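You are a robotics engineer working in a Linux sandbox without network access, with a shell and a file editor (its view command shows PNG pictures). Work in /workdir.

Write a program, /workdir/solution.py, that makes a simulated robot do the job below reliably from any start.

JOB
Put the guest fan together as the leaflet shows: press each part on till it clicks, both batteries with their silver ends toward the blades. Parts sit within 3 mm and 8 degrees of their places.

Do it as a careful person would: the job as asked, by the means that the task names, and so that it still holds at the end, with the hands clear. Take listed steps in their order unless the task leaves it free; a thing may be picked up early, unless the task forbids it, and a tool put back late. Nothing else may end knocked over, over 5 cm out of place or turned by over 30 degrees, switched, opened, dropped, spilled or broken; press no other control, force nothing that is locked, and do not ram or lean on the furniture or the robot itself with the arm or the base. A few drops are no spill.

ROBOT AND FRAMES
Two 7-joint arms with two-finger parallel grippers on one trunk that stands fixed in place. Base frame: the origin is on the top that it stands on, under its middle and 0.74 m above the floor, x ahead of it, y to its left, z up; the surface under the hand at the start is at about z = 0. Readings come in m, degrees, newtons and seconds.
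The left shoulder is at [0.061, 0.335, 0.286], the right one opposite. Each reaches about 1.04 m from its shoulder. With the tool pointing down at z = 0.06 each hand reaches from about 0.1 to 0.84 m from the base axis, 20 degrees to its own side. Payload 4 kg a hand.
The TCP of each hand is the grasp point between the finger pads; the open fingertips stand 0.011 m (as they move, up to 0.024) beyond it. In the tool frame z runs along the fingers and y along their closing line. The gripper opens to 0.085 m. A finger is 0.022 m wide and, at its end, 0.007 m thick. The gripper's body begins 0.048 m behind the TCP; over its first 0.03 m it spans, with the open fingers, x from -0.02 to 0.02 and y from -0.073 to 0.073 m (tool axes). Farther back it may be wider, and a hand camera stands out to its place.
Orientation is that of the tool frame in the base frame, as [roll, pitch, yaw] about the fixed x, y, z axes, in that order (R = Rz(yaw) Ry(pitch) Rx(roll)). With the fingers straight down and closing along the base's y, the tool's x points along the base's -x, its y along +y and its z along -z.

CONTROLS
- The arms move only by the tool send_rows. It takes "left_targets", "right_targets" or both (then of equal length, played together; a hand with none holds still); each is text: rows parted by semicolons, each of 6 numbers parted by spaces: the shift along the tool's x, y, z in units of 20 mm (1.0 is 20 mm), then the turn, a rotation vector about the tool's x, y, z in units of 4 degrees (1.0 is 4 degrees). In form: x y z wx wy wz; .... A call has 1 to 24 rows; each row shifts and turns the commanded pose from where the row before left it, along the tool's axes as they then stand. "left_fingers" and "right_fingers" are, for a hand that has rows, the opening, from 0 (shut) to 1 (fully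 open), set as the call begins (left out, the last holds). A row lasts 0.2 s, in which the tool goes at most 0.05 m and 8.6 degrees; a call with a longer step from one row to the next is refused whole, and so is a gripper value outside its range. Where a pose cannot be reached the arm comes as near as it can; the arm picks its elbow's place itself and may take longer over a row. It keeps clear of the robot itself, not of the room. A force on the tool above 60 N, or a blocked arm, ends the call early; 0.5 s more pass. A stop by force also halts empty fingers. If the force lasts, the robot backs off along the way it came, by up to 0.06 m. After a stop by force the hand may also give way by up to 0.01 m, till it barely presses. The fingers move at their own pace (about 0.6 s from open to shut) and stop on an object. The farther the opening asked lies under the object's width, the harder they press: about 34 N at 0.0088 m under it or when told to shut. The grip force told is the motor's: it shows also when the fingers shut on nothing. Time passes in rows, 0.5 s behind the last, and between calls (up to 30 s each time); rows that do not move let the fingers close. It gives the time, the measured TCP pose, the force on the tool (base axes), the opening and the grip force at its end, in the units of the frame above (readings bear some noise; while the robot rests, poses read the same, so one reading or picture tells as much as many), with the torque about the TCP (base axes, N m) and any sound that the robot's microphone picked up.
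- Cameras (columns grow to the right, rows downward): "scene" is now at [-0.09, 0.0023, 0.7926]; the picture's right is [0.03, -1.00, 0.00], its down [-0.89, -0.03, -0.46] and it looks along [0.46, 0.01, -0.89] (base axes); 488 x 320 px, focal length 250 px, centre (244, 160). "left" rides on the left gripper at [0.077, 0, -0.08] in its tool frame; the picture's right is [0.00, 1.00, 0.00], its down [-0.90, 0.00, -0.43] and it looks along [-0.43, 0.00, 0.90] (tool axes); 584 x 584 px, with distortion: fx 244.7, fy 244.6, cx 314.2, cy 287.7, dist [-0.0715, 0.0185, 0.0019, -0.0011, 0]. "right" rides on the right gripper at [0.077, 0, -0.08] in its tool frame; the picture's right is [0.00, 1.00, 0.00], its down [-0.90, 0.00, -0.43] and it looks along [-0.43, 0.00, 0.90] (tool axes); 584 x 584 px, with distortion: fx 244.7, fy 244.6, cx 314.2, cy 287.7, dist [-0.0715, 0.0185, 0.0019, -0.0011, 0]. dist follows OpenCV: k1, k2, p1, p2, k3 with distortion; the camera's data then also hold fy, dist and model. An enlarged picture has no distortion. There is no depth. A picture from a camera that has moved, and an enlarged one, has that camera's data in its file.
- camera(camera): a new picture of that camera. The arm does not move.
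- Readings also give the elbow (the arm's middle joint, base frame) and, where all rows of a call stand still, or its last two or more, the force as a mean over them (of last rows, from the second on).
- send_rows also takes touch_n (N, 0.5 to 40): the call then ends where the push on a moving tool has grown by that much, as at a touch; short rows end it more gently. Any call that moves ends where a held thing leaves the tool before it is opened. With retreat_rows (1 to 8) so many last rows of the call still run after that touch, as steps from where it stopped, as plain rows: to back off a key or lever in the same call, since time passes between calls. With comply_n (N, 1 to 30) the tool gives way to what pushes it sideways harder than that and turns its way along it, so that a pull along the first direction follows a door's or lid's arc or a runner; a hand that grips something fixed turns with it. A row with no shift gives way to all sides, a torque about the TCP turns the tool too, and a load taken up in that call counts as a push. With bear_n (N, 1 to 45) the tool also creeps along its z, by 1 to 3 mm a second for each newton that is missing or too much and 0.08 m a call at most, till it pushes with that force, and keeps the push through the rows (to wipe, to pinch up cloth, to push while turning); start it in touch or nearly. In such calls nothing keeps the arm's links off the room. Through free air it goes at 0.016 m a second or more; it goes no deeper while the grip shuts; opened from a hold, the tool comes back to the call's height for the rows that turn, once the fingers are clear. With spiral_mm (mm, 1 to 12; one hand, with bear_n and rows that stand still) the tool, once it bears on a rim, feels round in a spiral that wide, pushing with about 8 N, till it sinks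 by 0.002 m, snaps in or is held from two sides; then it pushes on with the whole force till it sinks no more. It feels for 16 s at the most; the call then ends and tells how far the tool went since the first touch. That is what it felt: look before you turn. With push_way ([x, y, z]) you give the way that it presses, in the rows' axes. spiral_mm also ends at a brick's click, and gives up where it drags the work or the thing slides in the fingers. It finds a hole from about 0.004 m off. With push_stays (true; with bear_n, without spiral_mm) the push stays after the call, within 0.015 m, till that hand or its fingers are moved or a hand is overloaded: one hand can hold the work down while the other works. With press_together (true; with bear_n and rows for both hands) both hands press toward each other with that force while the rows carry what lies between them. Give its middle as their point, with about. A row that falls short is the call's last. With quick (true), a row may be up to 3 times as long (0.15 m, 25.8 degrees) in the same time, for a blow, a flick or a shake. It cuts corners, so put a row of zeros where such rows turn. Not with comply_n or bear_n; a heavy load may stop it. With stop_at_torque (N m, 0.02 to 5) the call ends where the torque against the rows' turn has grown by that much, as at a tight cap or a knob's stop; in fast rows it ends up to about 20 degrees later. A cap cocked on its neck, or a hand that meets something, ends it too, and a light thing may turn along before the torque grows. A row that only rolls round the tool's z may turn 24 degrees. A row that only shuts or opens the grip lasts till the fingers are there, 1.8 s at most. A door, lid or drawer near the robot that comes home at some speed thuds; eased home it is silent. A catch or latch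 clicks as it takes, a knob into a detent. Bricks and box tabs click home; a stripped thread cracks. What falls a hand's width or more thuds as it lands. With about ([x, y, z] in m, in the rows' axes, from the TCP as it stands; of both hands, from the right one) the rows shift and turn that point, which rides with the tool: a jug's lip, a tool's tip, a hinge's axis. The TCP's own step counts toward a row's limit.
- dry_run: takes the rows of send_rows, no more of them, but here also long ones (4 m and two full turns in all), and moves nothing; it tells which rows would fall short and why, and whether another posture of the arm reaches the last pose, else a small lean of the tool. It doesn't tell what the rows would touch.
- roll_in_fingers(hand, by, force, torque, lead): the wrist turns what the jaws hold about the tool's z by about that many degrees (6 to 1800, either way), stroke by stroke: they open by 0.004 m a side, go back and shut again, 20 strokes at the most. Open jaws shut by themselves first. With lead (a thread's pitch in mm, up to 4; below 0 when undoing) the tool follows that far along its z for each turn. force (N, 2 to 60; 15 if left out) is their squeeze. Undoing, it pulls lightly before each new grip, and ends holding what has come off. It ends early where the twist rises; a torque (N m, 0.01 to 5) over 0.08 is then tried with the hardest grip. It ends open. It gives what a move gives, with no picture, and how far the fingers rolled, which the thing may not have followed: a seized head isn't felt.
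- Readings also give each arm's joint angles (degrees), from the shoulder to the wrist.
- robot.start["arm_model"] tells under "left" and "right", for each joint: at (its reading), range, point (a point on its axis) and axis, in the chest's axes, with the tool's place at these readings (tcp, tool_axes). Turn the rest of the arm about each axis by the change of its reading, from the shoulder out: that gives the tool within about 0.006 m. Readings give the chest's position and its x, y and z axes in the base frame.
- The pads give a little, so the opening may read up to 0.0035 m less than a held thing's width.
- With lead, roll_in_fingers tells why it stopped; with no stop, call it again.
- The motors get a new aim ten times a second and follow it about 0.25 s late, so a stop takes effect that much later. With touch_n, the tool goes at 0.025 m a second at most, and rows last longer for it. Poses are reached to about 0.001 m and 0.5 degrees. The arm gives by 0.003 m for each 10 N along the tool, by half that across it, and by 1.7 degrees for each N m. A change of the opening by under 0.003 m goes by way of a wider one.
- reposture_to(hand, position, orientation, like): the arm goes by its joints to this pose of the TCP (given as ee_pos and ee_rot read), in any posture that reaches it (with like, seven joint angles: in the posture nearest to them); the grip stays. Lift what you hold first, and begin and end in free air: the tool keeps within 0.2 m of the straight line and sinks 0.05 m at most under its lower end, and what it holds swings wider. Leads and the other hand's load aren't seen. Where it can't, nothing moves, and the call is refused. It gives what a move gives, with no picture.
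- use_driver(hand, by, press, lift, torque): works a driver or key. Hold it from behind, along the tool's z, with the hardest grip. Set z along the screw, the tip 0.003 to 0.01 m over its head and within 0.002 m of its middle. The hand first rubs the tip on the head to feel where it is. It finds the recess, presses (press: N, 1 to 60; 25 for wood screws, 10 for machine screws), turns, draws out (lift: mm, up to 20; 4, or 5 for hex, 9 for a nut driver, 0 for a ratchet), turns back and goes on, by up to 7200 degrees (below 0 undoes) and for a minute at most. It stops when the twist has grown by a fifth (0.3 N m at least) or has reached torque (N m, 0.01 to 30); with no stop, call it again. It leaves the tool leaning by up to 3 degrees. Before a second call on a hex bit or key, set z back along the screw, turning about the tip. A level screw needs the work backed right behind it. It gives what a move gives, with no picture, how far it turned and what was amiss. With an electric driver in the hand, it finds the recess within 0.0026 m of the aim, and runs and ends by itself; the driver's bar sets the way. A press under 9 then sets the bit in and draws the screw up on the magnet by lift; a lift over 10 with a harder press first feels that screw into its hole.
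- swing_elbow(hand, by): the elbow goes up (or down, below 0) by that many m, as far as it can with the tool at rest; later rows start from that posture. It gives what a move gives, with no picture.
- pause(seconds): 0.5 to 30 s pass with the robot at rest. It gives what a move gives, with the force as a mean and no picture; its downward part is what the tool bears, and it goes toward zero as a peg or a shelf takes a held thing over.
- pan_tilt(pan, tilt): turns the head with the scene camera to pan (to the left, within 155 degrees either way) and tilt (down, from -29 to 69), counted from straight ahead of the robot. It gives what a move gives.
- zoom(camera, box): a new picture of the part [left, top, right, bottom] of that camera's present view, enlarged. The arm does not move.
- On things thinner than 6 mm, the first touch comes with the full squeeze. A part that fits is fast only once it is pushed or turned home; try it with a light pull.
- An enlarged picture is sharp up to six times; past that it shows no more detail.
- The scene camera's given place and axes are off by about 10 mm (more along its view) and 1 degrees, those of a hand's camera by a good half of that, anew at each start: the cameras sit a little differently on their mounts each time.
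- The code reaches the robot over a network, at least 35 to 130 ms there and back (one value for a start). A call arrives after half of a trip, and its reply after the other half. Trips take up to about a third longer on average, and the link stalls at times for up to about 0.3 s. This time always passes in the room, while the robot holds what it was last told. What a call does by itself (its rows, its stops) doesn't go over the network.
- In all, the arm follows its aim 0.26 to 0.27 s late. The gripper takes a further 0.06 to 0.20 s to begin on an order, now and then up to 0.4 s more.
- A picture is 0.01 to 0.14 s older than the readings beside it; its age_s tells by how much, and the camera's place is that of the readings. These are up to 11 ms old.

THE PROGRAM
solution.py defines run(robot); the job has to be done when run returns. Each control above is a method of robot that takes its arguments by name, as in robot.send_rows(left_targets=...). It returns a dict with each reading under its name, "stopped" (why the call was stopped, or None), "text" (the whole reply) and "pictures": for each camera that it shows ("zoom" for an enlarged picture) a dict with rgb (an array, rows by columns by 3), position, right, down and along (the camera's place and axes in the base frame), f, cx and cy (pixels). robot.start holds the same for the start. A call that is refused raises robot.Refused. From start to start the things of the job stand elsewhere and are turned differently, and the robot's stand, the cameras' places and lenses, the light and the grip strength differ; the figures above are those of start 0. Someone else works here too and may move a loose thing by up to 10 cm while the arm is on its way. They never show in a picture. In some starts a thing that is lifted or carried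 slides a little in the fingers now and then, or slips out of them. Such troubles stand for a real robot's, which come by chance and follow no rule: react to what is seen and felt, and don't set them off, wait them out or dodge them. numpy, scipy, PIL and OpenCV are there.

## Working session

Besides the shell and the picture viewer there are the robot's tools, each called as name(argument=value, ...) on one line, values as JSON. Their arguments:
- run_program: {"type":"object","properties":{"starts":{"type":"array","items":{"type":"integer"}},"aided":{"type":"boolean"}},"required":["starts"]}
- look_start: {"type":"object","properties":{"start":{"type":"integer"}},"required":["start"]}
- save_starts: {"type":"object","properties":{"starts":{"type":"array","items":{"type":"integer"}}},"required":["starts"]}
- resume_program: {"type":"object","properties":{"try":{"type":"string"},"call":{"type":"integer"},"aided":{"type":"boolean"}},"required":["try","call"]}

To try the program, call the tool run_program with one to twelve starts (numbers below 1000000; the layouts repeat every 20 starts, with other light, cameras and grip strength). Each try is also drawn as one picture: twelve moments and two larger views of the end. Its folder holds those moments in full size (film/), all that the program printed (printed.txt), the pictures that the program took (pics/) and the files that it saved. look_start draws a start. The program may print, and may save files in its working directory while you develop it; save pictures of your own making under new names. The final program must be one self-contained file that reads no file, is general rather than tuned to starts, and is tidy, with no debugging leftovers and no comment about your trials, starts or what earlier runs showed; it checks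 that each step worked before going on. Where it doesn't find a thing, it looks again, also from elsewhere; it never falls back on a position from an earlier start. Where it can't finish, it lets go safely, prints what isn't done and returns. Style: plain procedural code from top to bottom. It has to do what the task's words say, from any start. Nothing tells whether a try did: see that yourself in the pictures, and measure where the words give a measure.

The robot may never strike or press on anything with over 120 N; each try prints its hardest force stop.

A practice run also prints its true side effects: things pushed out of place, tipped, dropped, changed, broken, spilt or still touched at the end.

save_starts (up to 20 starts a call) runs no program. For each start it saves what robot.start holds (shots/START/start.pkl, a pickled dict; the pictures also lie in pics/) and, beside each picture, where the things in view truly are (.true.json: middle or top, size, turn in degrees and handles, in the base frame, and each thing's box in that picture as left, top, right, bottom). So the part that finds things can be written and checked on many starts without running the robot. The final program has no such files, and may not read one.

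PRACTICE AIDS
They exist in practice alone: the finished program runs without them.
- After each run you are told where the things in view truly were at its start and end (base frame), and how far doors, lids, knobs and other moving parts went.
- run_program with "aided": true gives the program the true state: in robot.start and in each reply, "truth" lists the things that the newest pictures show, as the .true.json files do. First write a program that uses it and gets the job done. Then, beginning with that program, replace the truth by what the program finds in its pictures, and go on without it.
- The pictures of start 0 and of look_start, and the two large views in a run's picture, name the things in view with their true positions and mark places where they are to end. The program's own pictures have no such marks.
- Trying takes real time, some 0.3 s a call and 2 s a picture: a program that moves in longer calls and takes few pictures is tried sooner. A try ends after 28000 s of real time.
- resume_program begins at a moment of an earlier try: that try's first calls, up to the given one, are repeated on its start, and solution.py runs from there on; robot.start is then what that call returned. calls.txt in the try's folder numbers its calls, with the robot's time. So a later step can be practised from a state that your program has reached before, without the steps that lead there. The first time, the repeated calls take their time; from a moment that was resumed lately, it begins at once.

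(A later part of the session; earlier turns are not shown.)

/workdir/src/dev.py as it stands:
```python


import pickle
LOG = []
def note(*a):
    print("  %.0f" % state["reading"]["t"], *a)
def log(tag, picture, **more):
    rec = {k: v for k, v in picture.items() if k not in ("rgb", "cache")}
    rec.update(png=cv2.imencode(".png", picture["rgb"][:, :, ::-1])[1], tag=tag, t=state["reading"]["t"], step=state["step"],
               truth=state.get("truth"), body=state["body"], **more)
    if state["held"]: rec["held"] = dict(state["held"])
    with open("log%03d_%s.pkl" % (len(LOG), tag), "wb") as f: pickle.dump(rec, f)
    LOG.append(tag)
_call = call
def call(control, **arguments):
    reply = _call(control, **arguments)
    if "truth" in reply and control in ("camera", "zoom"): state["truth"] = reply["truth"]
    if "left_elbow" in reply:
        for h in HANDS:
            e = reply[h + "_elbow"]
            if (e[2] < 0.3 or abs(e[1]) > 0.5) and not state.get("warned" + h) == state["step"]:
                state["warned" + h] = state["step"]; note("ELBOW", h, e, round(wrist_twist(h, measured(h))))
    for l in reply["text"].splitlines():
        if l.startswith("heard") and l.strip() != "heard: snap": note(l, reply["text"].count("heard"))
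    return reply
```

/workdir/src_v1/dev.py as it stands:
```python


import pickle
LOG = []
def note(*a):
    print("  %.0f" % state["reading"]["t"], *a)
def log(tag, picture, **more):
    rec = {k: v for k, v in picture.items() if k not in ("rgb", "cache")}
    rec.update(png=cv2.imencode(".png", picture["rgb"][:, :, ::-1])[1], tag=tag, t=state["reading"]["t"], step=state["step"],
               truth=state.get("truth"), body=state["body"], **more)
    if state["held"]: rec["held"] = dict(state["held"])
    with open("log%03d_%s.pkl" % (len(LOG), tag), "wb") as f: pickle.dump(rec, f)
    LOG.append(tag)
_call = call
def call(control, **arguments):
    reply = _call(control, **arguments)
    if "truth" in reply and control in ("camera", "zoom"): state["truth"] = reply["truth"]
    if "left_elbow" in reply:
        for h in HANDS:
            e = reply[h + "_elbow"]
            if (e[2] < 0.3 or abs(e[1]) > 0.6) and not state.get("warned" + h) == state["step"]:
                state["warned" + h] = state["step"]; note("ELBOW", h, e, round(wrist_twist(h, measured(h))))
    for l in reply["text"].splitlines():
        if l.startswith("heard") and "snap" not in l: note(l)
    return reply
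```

```bash
cd /workdir && cat mk.sh && wc -l src/* && cat src/p1.py
```

```text
#!/bin/bash
cd /workdir
cat src/p1.py src/p2.py src/p3.py src/p3a.py src/p3c.py src/p3b.py src/p3d.py src/p4.py src/dev.py src/dev2.py > solution.py
(cd /tmp && PYTHONPATH=/workdir:$PYTHONPATH PYTHONDONTWRITEBYTECODE=1 python -c "import solution")
    78 src/aid.py
    25 src/dev.py
    39 src/dev2.py
   333 src/p1.py
    70 src/p2.py
   290 src/p3.py
   216 src/p3a.py
    64 src/p3b.py
   118 src/p3c.py
    63 src/p3d.py
   387 src/p4.py
   104 src/x1.py
   101 src/x2.py
    87 src/x3.py
    19 src/x4.py
    19 src/x5.py
    11 src/x6.py
    14 src/x7.py
    17 src/x8.py
  2055 total
"""Put the guest fan together: motor, rotor, rotor cap, guard, two batteries, cover, switch cap.

Lengths are in metres, angles in degrees. A pose is a pair (position, rotation matrix).
A part's pose is that of the middle of its foot. The fan body's pose is that of the middle of
its head, with x along the handle.
"""
import cv2
import numpy as np
from scipy.optimize import least_squares
from scipy.spatial import ConvexHull
from scipy.spatial.transform import Rotation

UP = np.array([0.0, 0.0, 1.0])
HANDS = ("left", "right")
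SIDE = {"left": 1, "right": -1}
SHOULDER = {"left": np.array([0.061, 0.335, 0.286]), "right": np.array([0.061, -0.335, 0.286])}
UPPER_ARM, FOREARM, HAND_LENGTH = 0.421, 0.314, 0.31
FULL_OPENING, FINGER_HALF_WIDTH = 0.085, 0.011
# Balls (x, y, z, radius) in the tool frame that hold the gripper, its cameras and the wrist.
HAND_BALLS = np.array([[0, 0.012, 0.012, 0.013], [0, -0.012, 0.012, 0.013], [0, 0.04, -0.04, 0.025],
                       [0, -0.04, -0.04, 0.025], [0.083, 0, -0.093, 0.03], [0.055, 0.03, -0.16, 0.025],
                       [0.055, -0.03, -0.16, 0.025], [0, 0, -0.1, 0.045], [0, 0, -0.2, 0.047], [0, 0, -0.3, 0.06]])
# The robot's own upright posts (x, y, radius, top): the arms' feet and the head's pole.
POSTS = [(0.061, 0.335, 0.055, 0.34), (0.061, -0.335, 0.055, 0.34), (0.03, 0.0, 0.05, 0.03), (-0.02, 0.0, 0.04, 0.9)]
LEAFLET_HALF_WIDTH, LEAFLET_TOP, LEAFLET_LEAN = 0.21, 0.265, 27.0
TRAY_HALF, TRAY_FLOOR, TRAY_RIM = np.array([0.14, 0.12]), 0.005, 0.012
CARRY_HEIGHT = 0.064

# width: across the grip; tip: height of the fingertips above the foot; least: the lowest that a corner of a
# leaning finger may come; entry: height of the foot when it first meets the fan; spins: turns that leave it alike.
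ANY_TURN = tuple(range(0, 360, 15))
PARTS = {
    "motor": dict(width=0.024, tip=0.0095, least=0.009, height=0.030, entry=0.012, spins=ANY_TURN),
    "rotor": dict(width=0.0238, tip=0.0085, least=0.008, height=0.022, entry=0.035, spins=ANY_TURN),
    "rotor cap": dict(width=0.021, tip=0.0025, least=0.0018, height=0.011, entry=0.043, spins=ANY_TURN),
    "guard": dict(width=0.035, tip=0.020, least=0.019, height=0.033, entry=0.027, spins=ANY_TURN),
    "battery": dict(width=0.014, tip=0.003, least=0.0018, height=0.014, entry=0.024, spins=(0,)),
    "cover": dict(width=0.029, tip=0.006, least=0.003, height=0.018, entry=0.027, spins=(0, 180)),
    "switch cap": dict(width=0.014, tip=0.0056, least=0.002, height=0.012, entry=0.020, spins=ANY_TURN),
}
# The leaflet's steps: the part, and where its foot belongs along the handle and in height.
STEPS = [("motor", 0.0, 0.0045), ("rotor", 0.0, 0.021), ("rotor cap", 0.0, 0.038), ("guard", 0.0, 0.021),
         ("battery", 0.10605, 0.012), ("battery", 0.16305, 0.012), ("cover", 0.135, 0.012), ("switch cap", 0.064, 0.012)]
CROSSES = np.array([[0.08875, 0.00165, 0.0123], [0.14575, 0.00165, 0.0123]])

state = {}


class Trouble(Exception):
    """A step did not go as planned and has to be begun again."""


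# ---------------------------------------------------------------- geometry

def unit(v):
    return v / max(np.linalg.norm(v), 1e-12)


def wrap(angle):
    return (angle + 180.0) % 360.0 - 180.0


def turn(axis, angle):
    """The rotation about the axis "x", "y" or "z"."""
    i = "xyz".index(axis)
    j, k = (i + 1) % 3, (i + 2) % 3
    R = np.eye(3)
    R[j, j] = R[k, k] = np.cos(np.radians(angle))
    R[k, j] = np.sin(np.radians(angle))
    R[j, k] = -R[k, j]
    return R


def heading(v):
    return float(np.degrees(np.arctan2(v[1], v[0])))


def towards(angle):
    return np.array([np.cos(np.radians(angle)), np.sin(np.radians(angle)), 0.0])


def placed(pose, points):
    """Points given in the frame of this pose, in the frame that the pose is given in."""
    return pose[0] + np.asarray(points, float) @ pose[1].T


def chain(outer, inner):
    return placed(outer, inner[0]), outer[1] @ inner[1]


def inverse(pose):
    return -pose[1].T @ pose[0], pose[1].T


def raised(pose, by):
    return pose[0] + by * UP, pose[1]


def spun(pose, angle):
    return pose[0], pose[1] @ turn("z", angle)


def seat_of(step):
    _, along, height = STEPS[step]
    return chain(state["body"], (np.array([along, 0.0, height]), np.eye(3)))


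def tool_axes(yaw, lean=0.0):
    """Fingers down, the camera looking towards yaw, the wrist leaning that way by lean."""
    return turn("z", yaw) @ np.diag([-1.0, 1.0, -1.0]) @ turn("y", lean)


def tool_yaw(R):
    return heading(R[:, 1]) - 90.0


def fingertip(width):
    """How far the fingertips stand beyond the TCP at this opening."""
    return float(np.interp(width, [0, 0.015, 0.026, 0.038, 0.051, 0.065, 0.085],
                           [0.0238, 0.0242, 0.0238, 0.0229, 0.0208, 0.0176, 0.011]))


def wrist_from_shoulder(hand, pose):
    return pose[0] - HAND_LENGTH * pose[1][:, 2] - SHOULDER[hand]


def wrist_twist(hand, pose):
    """About the last joint's angle: 0 with the camera on the side away from the shoulder."""
    return wrap(tool_yaw(pose[1]) + 180.0 - heading(wrist_from_shoulder(hand, pose)))


def upright_posture(hand, pose):
    """Rough joint angles for this pose with the elbow on top."""
    w = wrist_from_shoulder(hand, pose)
    span = min(np.linalg.norm(w), UPPER_ARM + FOREARM - 0.001)
    bend = np.arccos(max(-1.0, (span ** 2 - UPPER_ARM ** 2 - FOREARM ** 2) / (2 * UPPER_ARM * FOREARM)))
    lift = np.arccos(w[2] / np.linalg.norm(w)) - np.arctan2(FOREARM * np.sin(bend), UPPER_ARM + FOREARM * np.cos(bend))
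    wrist = (turn("z", heading(w)) @ turn("y", np.degrees(lift + bend))).T @ pose[1]
    rolls = [-heading(w), heading(wrist[:, 2]), heading(wrist[2] * [1, -1, 0])]
    first, fifth, last = (SIDE[hand] * wrap(roll) for roll in rolls)
    return [first, float(np.degrees(lift)), 0.0, float(np.degrees(bend)), fifth, float(np.degrees(np.arccos(wrist[2, 2]))), last]


def leaflet_gap(pose):
    """How far the hand is from the leaflet, whose pose is that of its lower edge, with x into it."""
    if state["leaflet"] is None:
        return 1.0
    x, y, z = placed(chain(inverse(state["leaflet"]), pose), HAND_BALLS[:, :3]).T
    before = z * np.sin(np.radians(LEAFLET_LEAN)) - x * np.cos(np.radians(LEAFLET_LEAN))
    return float((np.maximum(before, np.maximum(abs(y) - LEAFLET_HALF_WIDTH, z - LEAFLET_TOP)) - HAND_BALLS[:, 3]).min())


def post_gap(pose):
    x, y, z = placed(pose, HAND_BALLS[:, :3]).T
    return float(min((np.maximum(np.hypot(x - px, y - py) - radius, z - top) - HAND_BALLS[:, 3]).min()
                     for px, py, radius, top in POSTS))


def strain(hand, pose):
    """How awkward this pose is for the hand: 0 for an easy one, over 10 for one that it cannot take."""
    span = np.linalg.norm(wrist_from_shoulder(hand, pose))
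    twist, (*_, forearm_roll, _, wrist_roll) = abs(wrist_twist(hand, pose)), upright_posture(hand, pose)
    excesses = [(0.31 - span) / 0.011, (span - 0.67) / 0.015, (twist - 70) / 60, (twist - 125) / 12,
                (abs(forearm_roll) - 25) / 30, (abs(wrist_roll) - 135) / 12,
                (0.035 - leaflet_gap(pose)) / 0.009, (0.045 - post_gap(pose)) / 0.008]
    return sum(max(0.0, excess) ** 2 for excess in excesses)


# ---------------------------------------------------------------- moving

def call(control, **arguments):
    reply = getattr(state["robot"], control)(**arguments)
    if "left_ee_pos" in reply:
        state["reading"] = reply
    state["heard"] += [line for line in reply["text"].splitlines() if line.startswith("heard")]
    return reply


def reading(hand, name):
    return state["reading"][hand + "_" + name]


def measured(hand, reply=None):
    reply = reply or state["reading"]
    return np.array(reply[hand + "_ee_pos"], float), Rotation.from_euler("xyz", reply[hand + "_ee_rot"], degrees=True).as_matrix()


def clicked():
    return any("snap" in sound or "click" in sound for sound in state["heard"])


def rows_through(start, poses, step):
    """The rows that lead from start through poses, and the pose that each row ends at."""
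    rows, ends = [], []
    p, R = start
    for goal, axes in poses:
        twist = Rotation.from_matrix(R.T @ axes).as_rotvec()
        count = int(max(1, np.ceil(np.linalg.norm(goal - p) / step), np.ceil(np.degrees(np.linalg.norm(twist)) / 8.4)))
        shift, part_turn = (goal - p) / count, Rotation.from_rotvec(twist / count).as_matrix()
        for _ in range(count):
            rows.append(np.r_[R.T @ shift / 0.02, np.degrees(twist) / count / 4])
            p, R = p + shift, R @ part_turn
            ends.append((p, R))
    return rows, ends


def follow(hand, poses, step=0.04, opening=None, rest=0, **options):
    """Send the hand through poses. Returns whether a touch ended it; any other stop is trouble."""
    rows, ends = rows_through(state["aim"][hand], poses, step)
    rows, ends = rows + [np.zeros(6)] * rest, ends + ends[-1:] * rest
    if opening is not None:
        options[hand + "_fingers"] = float(np.clip(opening / FULL_OPENING, 0, 1))
    state["parked"][hand] = False
    for first in range(0, len(rows), 24):
        before = state["aim"][hand][0]
        text = "; ".join(" ".join("%.4f" % v for v in row) for row in rows[first:first + 24])
        stopped = call("send_rows", **{hand + "_targets": text}, **options)["stopped"]
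        p, R = state["aim"][hand] = ends[first:first + 24][-1]
        if stopped and "as was asked" in stopped:
            way = unit(p - before)
            state["aim"][hand] = (before + way * ((measured(hand)[0] - before) @ way), R)
            return True
        if stopped:
            state["aim"][hand] = measured(hand)
            raise Trouble(stopped)
    return False


def move(hand, poses, **options):
    """Move through free air; the aim is kept in step with where the hand really goes."""
    if follow(hand, poses, **options):
        raise Trouble("the %s hand touched something on its way" % hand)
    (p, R), (at, axes) = state["aim"][hand], measured(hand)
    off = Rotation.from_matrix(R.T @ axes).as_rotvec()
    state["aim"][hand] = (p + 0.3 * (at - p), R @ Rotation.from_rotvec(0.3 * off).as_matrix())


def set_fingers(hand, opening):
    follow(hand, [state["aim"][hand]], opening=opening, rest=4)


def settle(hand, pose, within=0.0004, tries=6):
    """Nudge the hand till its fingertips really stand where this pose has them. Returns how far off they are."""
    tips = [0, 0, 0.024]
    for attempt in range(tries + 1):
        off = placed(pose, tips) - placed(measured(hand), tips)
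        if np.linalg.norm(off * [1, 1, 0.6]) < within or attempt == tries:
            break
        if np.linalg.norm(off) > 0.006 or abs(reading(hand, "wrist_force")[2]) > 6:
            raise Trouble("the %s hand does not get to its place" % hand)
        follow(hand, [(state["aim"][hand][0] + 0.55 * off, state["aim"][hand][1])])
    return float(np.linalg.norm(off[:2]))


def route(hand, start, goal):
    """Poses from start to goal that do not wind the wrist up and that keep off the shoulder and the leaflet."""
    wrists = [wrist_from_shoulder(hand, pose) for pose in (start, goal)]
    swing = wrist_twist(hand, goal) - wrist_twist(hand, start) + wrap(heading(wrists[1]) - heading(wrists[0]))
    rest = Rotation.from_matrix(start[1].T @ turn("z", -swing) @ goal[1]).as_rotvec()
    least_span = min([0.32] + [np.hypot(*wrist[:2]) for wrist in wrists])
    least_gap = min(0.03, leaflet_gap(start), leaflet_gap(goal))
    count = int(max(np.linalg.norm(goal[0] - start[0]) / 0.024, np.hypot(swing, np.degrees(np.linalg.norm(rest))) / 8)) + 1
    poses = []
    for share in np.arange(1, count) / count:
        p = start[0] + share * (goal[0] - start[0])
        R = turn("z", share * swing) @ start[1] @ Rotation.from_rotvec(share * rest).as_matrix()
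        outwards = wrist_from_shoulder(hand, (p, R)) * [1, 1, 0]
        p = p + unit(outwards) * max(0.0, least_span - np.linalg.norm(outwards))
        while leaflet_gap((p, R)) < least_gap:
            p = p - 0.004 * state["leaflet"][1][:, 0]
        poses.append((p, R))
    return poses + [goal]


def fly(hand, poses, rest=0, **options):
    """Move through poses leg by leg, and between the legs bring the elbow back on top if it has swung to a side."""
    leg = []
    for number, pose in enumerate(poses, 1):
        leg.append(pose)
        turned = state["aim"][hand][1].T @ pose[1]
        if number < len(poses) and turned[2, 2] > 0.96 and turned[0, 0] > 0.4:
            continue
        move(hand, leg, rest=rest * (number == len(poses)), **options)
        leg, elbow = [], np.array(reading(hand, "elbow"))
        aside = SIDE[hand] * (elbow - SHOULDER[hand]) @ towards(heading(wrist_from_shoulder(hand, pose)) + 90)
        if abs(aside) > 0.16 or aside > 0.05 and SIDE[hand] * elbow[1] > 0.42:
            note("swing", hand, elbow, round(aside, 2))
            call("swing_elbow", hand=hand, by=0.3)
            move(hand, [pose], rest=rest * (number == len(poses)))


def park_pose(hand):
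    out = 10.0 * SIDE[hand]
    R = tool_axes(out + 180, 30)
    return SHOULDER[hand] + 0.28 * towards(out) + 0.49 * UP + HAND_LENGTH * R[:, 2], R


def aloft(hand, pose, height):
    """An easy pose at this height, more or less over the given one."""
    outwards = (pose[0] - SHOULDER[hand]) * [1, 1, 0]
    p = SHOULDER[hand] + unit(outwards) * np.clip(np.linalg.norm(outwards), 0.33, 0.56)
    return np.array([min(p[0], 0.42), p[1], height]), tool_axes(heading(outwards) + 180, 10)


def lift_to(hand, height):
    pose = state["aim"][hand]
    if pose[0][2] < height:
        move(hand, [raised(pose, height - pose[0][2])], step=0.02)


def park(hand):
    """Take the hand out of the way of the other one and of the scene camera."""
    if state["parked"][hand]:
        return
    lift_to(hand, 0.11)
    pose = state["aim"][hand]
    if pose[0][2] < 0.3:
        fly(hand, route(hand, pose, aloft(hand, pose, 0.2)))
    lift_to(hand, 0.38)
    goal = park_pose(hand)
    call("reposture_to", hand=hand, position=goal[0].tolist(), like=upright_posture(hand, goal),
         orientation=Rotation.from_matrix(goal[1]).as_euler("xyz", degrees=True).tolist())
    state["aim"][hand], state["parked"][hand] = measured(hand), True


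def travel(hand, goal, **options):
    """Bring the hand to a pose above the things on the table, with the other hand out of the way."""
    park(HANDS[1 - HANDS.index(hand)])
    start, poses = state["aim"][hand], []
    if state["parked"][hand]:
        poses = route(hand, start, aloft(hand, goal, 0.3))
        start = poses[-1]
    fly(hand, poses + route(hand, start, goal), **options)
```

```bash
cd /workdir/src && cat p2.py p3.py
```

```text
# ---------------------------------------------------------------- pictures

def project(picture, points):
    """Pixels of points in the base frame."""
    d = points - picture["position"]
    depth = np.maximum(d @ picture["along"], 1e-3)
    x, y = d @ picture["right"] / depth, d @ picture["down"] / depth
    if "dist" in picture:
        k1, k2, p1, p2, k3 = picture["dist"]
        r2 = np.minimum(x * x + y * y, 4.0)
        g = 1 + k1 * r2 + k2 * r2 ** 2 + k3 * r2 ** 3
        x, y = x * g + 2 * p1 * x * y + p2 * (r2 + 2 * x * x), y * g + p1 * (r2 + 2 * y * y) + 2 * p2 * x * y
    return np.stack([picture["cx"] + picture["f"] * x, picture["cy"] + picture.get("fy", picture["f"]) * y], -1)


def camera_axes(picture):
    return np.c_[picture["right"], picture["down"], picture["along"]]


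def with_pose(picture, position, axes):
    return dict(picture, position=position, right=axes[:, 0], down=axes[:, 1], along=axes[:, 2])


def corrected(picture, mount):
    """The picture with its camera shifted and turned by the error of its mount."""
    axes = camera_axes(picture)
    return with_pose(picture, picture["position"] + axes @ mount[:3], axes @ Rotation.from_rotvec(mount[3:6]).as_matrix())


def enlarge(camera, view, points):
    """An enlarged picture of that camera that holds these points."""
    height, width = view["rgb"].shape[:2]
    pixels = project(view, points)
    low, high = pixels.min(0), pixels.max(0)
    half = np.clip((high - low) / 2, 8, [width / 2, height / 2])
    middle = np.clip((low + high) / 2, half, [width, height] - half)
    box = [int(round(v)) for v in np.r_[middle - half, middle + half]]
    return call("zoom", camera=camera, box=box)["pictures"]["zoom"]


def ray_to_plane(picture, pixel, height):
    """The point at this height that a pixel of an enlarged picture shows."""
    ray = camera_axes(picture) @ [(pixel[0] - picture["cx"]) / picture["f"], (pixel[1] - picture["cy"]) / picture["f"], 1]
    return picture["position"] + ray * (height - picture["position"][2]) / ray[2]


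def camera_in_tool(hand):
    start = state["robot"].start
    view = start["pictures"][hand]
    return chain(inverse(measured(hand, start)), (view["position"], camera_axes(view)))


def on_hand(hand, picture):
    """A picture of the hand's camera with its true place, the tool's pose, and the fingers that stand in the way."""
    tool = chain((picture["position"], camera_axes(picture)), inverse(camera_in_tool(hand)))
    return dict(corrected(picture, state["mounts"].get(hand, np.zeros(6))), tool=tool,
                in_front=[(tool, finger_planes(reading(hand, "gripper_width")))])


def hand_view(hand, tool):
    """The hand's camera as it stands with the tool at this pose, without taking a picture."""
    return on_hand(hand, with_pose(state["robot"].start["pictures"][hand], *chain(tool, camera_in_tool(hand))))


def close_up(hand, points, margin):
    """An enlarged picture by the hand's camera of these points and of a margin round them."""
    around = np.concatenate([points + margin * towards(angle) for angle in range(0, 360, 45)])
    return on_hand(hand, enlarge(hand, hand_view(hand, measured(hand)), around))


# ---------------------------------------------------------------- shapes

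def circle(radius, height, count=48):
    angles = np.arange(count) * 2 * np.pi / count
    return np.c_[radius * np.cos(angles), radius * np.sin(angles), np.full(count, float(height))]


def lathe(*profile, count=48):
    """The corners of a round solid with this outline of (radius, height)."""
    return np.concatenate([circle(radius, height, count) for radius, height in profile])


def slab(x0, x1, half_width, height, radius):
    """The corners of a level rectangle that is rounded by radius."""
    centres = [(x1 - radius, half_width - radius), (x0 + radius, half_width - radius),
               (x0 + radius, radius - half_width), (x1 - radius, radius - half_width)]
    return np.array([[x, y, height] + radius * towards(90 * i + angle)
                     for i, (x, y) in enumerate(centres) for angle in (0, 22.5, 45, 67.5, 90)])


def along_edges(starts, ends, spacing):
    """Points along these edges, their directions and the number of each one's edge."""
    lengths = np.linalg.norm(ends - starts, axis=1)
    counts = np.maximum(1, np.round(lengths / spacing)).astype(int)
    edge = np.repeat(np.arange(len(starts)), counts)
    share = (np.arange(len(edge)) - np.repeat(np.cumsum(counts) - counts, counts) + 0.5) / counts[edge]
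    return starts[edge] + share[:, None] * (ends - starts)[edge], ((ends - starts) / lengths[:, None])[edge], edge


def outline(corners, spacing=2.0):
    """Points in m along a closed outline given in mm."""
    return along_edges(corners, np.roll(corners, -1, axis=0), spacing)[0] / 1000


def shape(solids, lines=(), spacing=1.0):
    """The edges of convex solids and of closed lines drawn on them, all given in mm."""
    rows, planes = [], []
    for corners in solids:
        hull = ConvexHull(corners)
        planes.append(np.unique(hull.equations.round(6), axis=0) * [1, 1, 1, 0.001])
        face, side = np.nonzero(hull.neighbors > np.arange(len(hull.neighbors))[:, None])
        one, other = hull.equations[face, :3], hull.equations[hull.neighbors[face, side], :3]
        bend = (one * other).sum(1)
        bent = bend < 0.99999
        points, ways, edge = along_edges(corners[hull.simplices[face, (side + 1) % 3]][bent],
                                         corners[hull.simplices[face, (side + 2) % 3]][bent], spacing)
        rows.append(np.c_[points / 1000, ways, one[bent][edge], other[bent][edge], bend[bent][edge] < 0.88])
    for corners in lines:
        points, ways, _ = along_edges(corners, np.roll(corners, -1, axis=0), spacing)
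        rows.append(np.c_[points / 1000, ways, np.tile([0, 0, 1, 0, 0, 1, 1], (len(points), 1))])
    rows = np.concatenate(rows)
    return dict(points=rows[:, :3], ways=rows[:, 3:6], faces=rows[:, 6:12].reshape(-1, 2, 3), sharp=rows[:, 12] > 0, planes=planes)


def joined(*pieces):
    """One shape from pairs of a shape and the place of its foot."""
    whole = {key: np.concatenate([piece[key] for piece, _ in pieces]) for key in ("ways", "faces", "sharp")}
    whole["points"] = np.concatenate([piece["points"] + foot for piece, foot in pieces])
    whole["planes"] = [np.c_[planes[:, :3], planes[:, 3] - planes[:, :3] @ foot] for piece, foot in pieces for planes in piece["planes"]]
    return whole


def rounded(radius, low, high, fillet):
    """The outline of a cylinder with rounded edges."""
    corner = [(radius - fillet + fillet * np.sin(a), fillet - fillet * np.cos(a)) for a in np.radians([0, 22.5, 45, 67.5, 90])]
    return [(r, low + h) for r, h in corner] + [(r, high - h) for r, h in corner]


def block(x0, x1, y0, y1, z0, z1):
    return np.array([[x, y, z] for x in (x0, x1) for y in (y0, y1) for z in (z0, z1)], float)


def bar(x, half_length, half_width, height):
    return np.array([[x + a * half_length, b * half_width, height] for a, b in ((-1, -1), (1, -1), (1, 1), (-1, 1))], float)


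def lying(corners):
    """A round solid of a battery's thickness, laid along x."""
    return corners[:, [2, 1, 0]] + [0, 0, 7]


def blade(angle):
    half = [(11, 5.8), (31.4, 11.6), (35.5, 11.5), (40.3, 8), (43.3, 3.5), (44, 0.1)]
    corners = [(x, side * y, 5 + 0.255 * side * y - depth) for x, y in half for side in (1, -1) for depth in (0, 1.2)]
    return np.array(corners) @ turn("z", angle).T


def handle():
    layers = [(3, 0), (0.9, 0.9), (0, 3), (0, 9), (0.23, 10.15), (0.88, 11.12), (1.85, 11.77), (3, 12)]
    return np.concatenate([slab(45, 196.9 - inset, 14.7 - inset, height, 4 - inset) for inset, height in layers])


def cross_mark(middle):
    arm = np.array([[3.55, -1.2, 0], [3.55, 1.2, 0], [1.2, 1.2, 0]])
    return np.concatenate([arm @ turn("z", angle).T for angle in (0, 90, 180, 270)]) + middle * 1000


COVER_SOLIDS = [block(-61.85, 61.85, -14.45, 14.45, 12.3, 17.1)] + [block(-61.85, 61.85, 11.5 * side, 14.45 * side, 0, 12.3) for side in (1, -1)]
SHAPES = {
    "motor": shape([lathe(*rounded(11.95, 0, 17.9, 1.1)), lathe((1.95, 17.9), (1.95, 28.3), (1, 30))], [circle(11, 18.1)], 0.8),
    "rotor": shape([lathe((12, 0), (12, 16.1), (11.35, 16.9)), lathe((2.9, 16.9), (2.9, 21), (1.6, 22))]
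                   + [blade(angle) for angle in range(0, 360, 72)], spacing=1.5),
    "rotor cap": shape([lathe((10.5, 0), (10.5, 9.05), (8.5, 11.1))]),
    "guard": shape([lathe((56, 0), (56, 13), (53.1, 16.1)), lathe((17.5, 16.1), (17.5, 31.4), (16.8, 32.5))], [circle(49, 16.3)], 2.5),
    "battery": shape([lying(lathe((6.6, -23.7), (7, -23.3), (7, -10.2))), lying(lathe((7, -10.2), (7, 24.7), (6.5, 25.2))),
                      lying(lathe((2.55, -25.2), (2.55, -23.7), count=16))]),
    "cover": shape(COVER_SOLIDS, [bar(x, 0.8, 9, 17.7) for x in range(-12, 13, 4)], 1.2),
    "switch cap": shape([lathe((7, 0), (7, 10.1), (4.7, 12.1))], spacing=0.7),
    "body": shape([lathe((52.05, 0), (52.05, 24.5), (51, 26.1)), handle(), lathe((2.75, 12), (2.75, 17.5), (1.8, 18.7), count=16) + [64, 0, 0]]
                  + [block(x - 2.6, x + 2.6, -5, 5, 12, 23.5) for x in (77.55, 134.55, 191.55)]
                  + [block(x - 2.9, x + 2.9, 7.4 * side, 10.3 * side, 12, 19.7) for x in (88.9, 123.2, 145.9, 180.2) for side in (1, -1)],
                  [circle(49, 26.3)] + [cross_mark(middle) for middle in CROSSES]
                  + [bar(x, 3, 0.95, 12.3) for x in (123.8, 180.8)], 1.6),
}
COVER_FROM_AFAR = shape(COVER_SOLIDS, spacing=2.0)
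TRAY_SHAPE = shape([], [slab(-140, 140, 120, 10, 12), slab(-132, 132, 112, 8, 8)], 5.0)
LEAFLET_CORNERS = np.array([[np.tan(np.radians(LEAFLET_LEAN)) * z, y, z] for y, z in
                            ((-LEAFLET_HALF_WIDTH, 0), (LEAFLET_HALF_WIDTH, 0), (LEAFLET_HALF_WIDTH, LEAFLET_TOP), (-LEAFLET_HALF_WIDTH, LEAFLET_TOP))])
LEAFLET_SHAPE = shape([], [LEAFLET_CORNERS * 1000], 5.0)
# Points along the upper edges of each thing, for keeping the fingers off it.
FOOTPRINTS = {"motor": outline(circle(12, 18)), "rotor": outline(circle(44, 8)), "rotor cap": outline(circle(10.5, 11)),
              "guard": outline(circle(56, 16)), "battery": outline(slab(-25, 25, 7, 12, 1)),
              "cover": outline(slab(-62, 62, 14.5, 18, 1)), "switch cap": outline(circle(7, 12)),
              "body": np.r_[outline(circle(52, 26)), outline(slab(52, 197, 14.5, 18, 1))],
              "tray": np.r_[outline(slab(-140, 140, 120, 12, 1)), outline(slab(-135, 135, 115, 12, 1))]}


def fan_shape(step):
    """The body with the parts on it that change its outline, as it is before this step."""
    fitted = [(SHAPES[kind], np.array([along, 0, height])) for kind, along, height in STEPS[3:step]]
    return joined((SHAPES["body"], np.zeros(3)), *fitted)


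def finger_planes(opening):
    """The convex solids of the two fingers and of the gripper's body, in the tool frame, with a little to spare."""
    tip, inner = 1000 * fingertip(opening) + 0.6, 500 * opening - 0.3
    pad = [(12, inner, tip), (12, inner + 9, tip), (13, inner, tip - 40), (13, inner + 20, tip - 40), (12, inner + 17, tip - 8)]
    link = [(15, inner + 2, tip - 36), (15, inner + 30, tip - 30), (21, 10, -60), (21, 75, -60)]
    solids = [[(s * x, side * y, z) for x, y, z in piece for s in (1, -1)] for piece in (pad, link) for side in (1, -1)]
    solids.append([(x, y, z) for x in (-38, 38) for y in (-45, 45) for z in (-47, -120)])
    return [ConvexHull(np.array(solid) / 1000).equations for solid in solids]


def behind(eye, points, solids):
    """Which points are hidden from the eye by these convex solids."""
    hidden = np.zeros(len(points), bool)
    for planes in solids:
        at_eye, at_point = planes[:, :3] @ eye + planes[:, 3] + 1e-4, points @ planes[:, :3].T + planes[:, 3] + 1e-4
        crossing = at_eye / np.where(abs(at_eye - at_point) < 1e-12, 1e-12, at_eye - at_point)
        enter = np.where(at_point < at_eye, crossing, 0).max(1)
        leave = np.where(at_point < at_eye, 1, np.where(at_eye > 0, -1, crossing)).min(1)
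        hidden |= np.maximum(enter, 0) < np.minimum(leave, 1)
    return hidden


def contour(picture, model, pose):
    """The points of a shape at which the picture should show an edge, their pixels and the normals there."""
    eye = placed(inverse(pose), picture["position"])
    facing = (model["faces"] * (eye - model["points"])[:, None]).sum(2) > 0
    shown = np.flatnonzero((facing[:, 0] != facing[:, 1]) | facing[:, 0] & model["sharp"])
    shown = shown[~behind(eye, model["points"][shown], model["planes"])]
    for frame, solids in picture.get("in_front", []):
        shown = shown[~behind(placed(inverse(frame), picture["position"]), placed(chain(inverse(frame), pose), model["points"][shown]), solids)]
    points = model["points"][shown]
    pixels = project(picture, placed(pose, points))
    ways = project(picture, placed(pose, points + 1e-4 * model["ways"][shown])) - pixels
    normals = ways[:, ::-1] * [1, -1] / np.maximum(np.linalg.norm(ways, axis=1), 1e-9)[:, None]
    inside = (pixels > 3).all(1) & (pixels < np.array(picture["rgb"].shape[1::-1]) - 4).all(1)
    return points[inside], pixels[inside], normals[inside]


# ---------------------------------------------------------------- fitting shapes to pictures

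def pixels_per_metre(picture, point):
    return picture["f"] / ((point - picture["position"]) @ picture["along"])


def resampled(picture, point, size):
    """The picture with pixels of at least this size at that point, and with the tensor of its colour gradients."""
    factor = min(1.0, round(1 / (size * pixels_per_metre(picture, point)), 1)) or 0.1
    cache = picture.setdefault("cache", {})
    if factor not in cache:
        rgb = cv2.resize(picture["rgb"].astype(np.float32), None, fx=factor, fy=factor, interpolation=cv2.INTER_AREA)
        shade = cv2.GaussianBlur(np.log(rgb + 12), (0, 0), 0.9)
        gx, gy = (cv2.Sobel(shade, cv2.CV_32F, *order, scale=1 / 8) for order in ((1, 0), (0, 1)))
        tensor = np.stack([(gx * gx - gy * gy).sum(2), 2 * (gx * gy).sum(2)], -1)
        grain = np.sqrt(np.percentile((gx * gx + gy * gy).sum(2)[rgb.max(2) > 0], 35))
        cache[factor] = dict(rgb=rgb, tensor=tensor, faint=2.5 * grain + 0.006, f=picture["f"] * factor, fy=picture["f"] * factor,
                             cx=(picture["cx"] + 0.5) * factor - 0.5, cy=(picture["cy"] + 0.5) * factor - 0.5)
    return dict(picture, **cache[factor])


def edge_strength(picture, tensor, normals):
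    """From 0 to 1: how clear an edge with these normals is where the gradients' tensor has these values."""
    nx, ny = normals[..., 0], normals[..., 1]
    across = np.sqrt(np.maximum(tensor[..., 0] * (nx * nx - ny * ny) + tensor[..., 1] * 2 * nx * ny, 0))
    return across / (across + picture["faint"])


def search(picture, model, pose, reach, turns=(0,), size=0.0005):
    """How well a shape at best lies on edges, within reach on the table and with one of these turns, and its pose there."""
    middle = placed(pose, model["points"].mean(0))
    picture = resampled(picture, middle, size)
    trials = [(middle + turn("z", angle) @ (pose[0] - middle), turn("z", angle) @ pose[1]) for angle in turns]
    trials = [(trial,) + contour(picture, model, trial)[1:] for trial in trials]
    everywhere = np.round(np.concatenate([pixels for _, pixels, _ in trials])).astype(int)
    if not len(everywhere):
        return 0.0, pose
    radius = int(np.ceil(reach * pixels_per_metre(picture, middle)))
    low, high = everywhere.min(0), everywhere.max(0) + 2 * radius + 1
    tensor = np.pad(picture["tensor"], ((radius, radius), (radius, radius), (0, 0)))[low[1]:high[1], low[0]:high[0]]
    maps = [edge_strength(picture, tensor, towards(angle).astype(np.float32)) for angle in range(0, 180, 15)]
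    best = (0.0, pose)
    for trial, pixels, normals in trials:
        total = np.zeros((2 * radius + 1, 2 * radius + 1), np.float32)
        bins = np.round(np.degrees(np.arctan2(normals[:, 1], normals[:, 0])) / 15).astype(int) % 12
        for (column, row), k in zip(np.round(pixels).astype(int) - low, bins):
            total += maps[k][row:row + 2 * radius + 1, column:column + 2 * radius + 1]
        row, column = np.unravel_index(total.argmax(), total.shape)
        score = float(total.max()) / max(len(pixels), 20)
        if score > best[0]:
            moved = ray_to_plane(picture, project(picture, middle) + [column - radius, row - radius], middle[2])
            best = (score, (trial[0] + moved - middle, trial[1]))
    return best


def nearest_edges(picture, pixels, normals, window):
    """For each pixel the offset along its normal to the best edge near by, and how clear that edge is."""
    offsets = np.arange(-window - 0.5, window + 0.75, 0.5)
    samples = (pixels[:, None] + normals[:, None] * offsets[None, :, None]).astype(np.float32)
    tensor = cv2.remap(picture["tensor"], samples[..., 0], samples[..., 1], cv2.INTER_CUBIC)
    strength = edge_strength(picture, tensor, normals[:, None])
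    left, here, right = strength[:, :-2], strength[:, 1:-1], strength[:, 2:]
    peaks = here * ((here >= left) & (here > right))
    best = (peaks * (1 - 0.4 * (offsets[1:-1] / window) ** 2)).argmax(1)
    left, here, right, peaks = (a[np.arange(len(best)), best] for a in (left, here, right, peaks))
    return offsets[1:-1][best] + np.clip(0.25 * (right - left) / np.maximum(2 * here - left - right, 1e-6), -0.25, 0.25), peaks


def displaced(pose, change, frame=None):
    """The pose shifted and turned (in radians) along and about the axes of a frame, or else its own."""
    frame = pose if frame is None else frame
    return chain(chain(frame, (change[:3], Rotation.from_rotvec(change[3:]).as_matrix())), chain(inverse(frame), pose))


def refine(pictures, model, pose, freedom, frame=None, size=0.00018):
    """Draw a shape onto the edges of these pictures. Returns its pose and, for each picture, how well it agrees.

    freedom: how far the pose may be off along and about the axes of the frame, in m and degrees.
    """
    spread = np.array(freedom, float) * [1, 1, 1, np.pi / 180, np.pi / 180, np.pi / 180]
    change = np.zeros(6)
    for coarseness, window in ((2, 4), (2, 2.5), (1, 4), (1, 2.5), (1, 2)):
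        now, rows, misses, weights, agreement = displaced(pose, change, frame), [], [], [], []
        for picture in pictures:
            picture = resampled(picture, pose[0], size * coarseness)
            points, pixels, normals = contour(picture, model, now)
            if len(points) < 12:
                agreement.append(0.0)
                continue
            offsets, clarity = nearest_edges(picture, pixels, normals, window)
            nudged = [project(picture, placed(displaced(pose, change + 1e-5 * axis, frame), points)) for axis in np.eye(6)]
            rows.append(np.stack([((other - pixels) * normals).sum(1) / 1e-5 for other in nudged], 1) * spread)
            misses.append(offsets)
            weights.append(clarity ** 2)
            agreement.append(float(np.mean(np.clip(2.5 * clarity - 0.6, 0, 1) * np.exp(-(offsets / 1.5) ** 2))))
        if not rows:
            break
        rows, misses, weights = np.concatenate(rows), np.concatenate(misses), np.concatenate(weights)
        so_far, step = change / np.maximum(spread, 1e-12), np.zeros(6)
        for _ in range(6):
            weighted = rows.T * 0.15 * weights / (1 + ((misses - rows @ step) / (0.35 * window)) ** 2) ** 2
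            step = np.linalg.solve(weighted @ rows + np.eye(6), weighted @ misses - so_far)
        change = change + step * spread
    return displaced(pose, change, frame), agreement


def locate(pictures, model, guess, reach, swing, freedom):
    """Find a shape within reach of a guess and within swing of its turn. Returns its agreements and its pose."""
    extent = np.linalg.norm(model["points"] - model["points"].mean(0), axis=1).max()
    pose = guess
    for size in (0.001, 0.0004):
        step = 1.5 * np.degrees(size / extent)
        count = int(np.ceil(swing / step))
        pose = search(pictures[-1], model, pose, reach, np.arange(-count, count + 1) * step, size)[1]
        reach, swing = min(reach, 0.004), min(swing, step)
    pose, agreement = refine(pictures, model, pose, freedom)
    return agreement, pose
```

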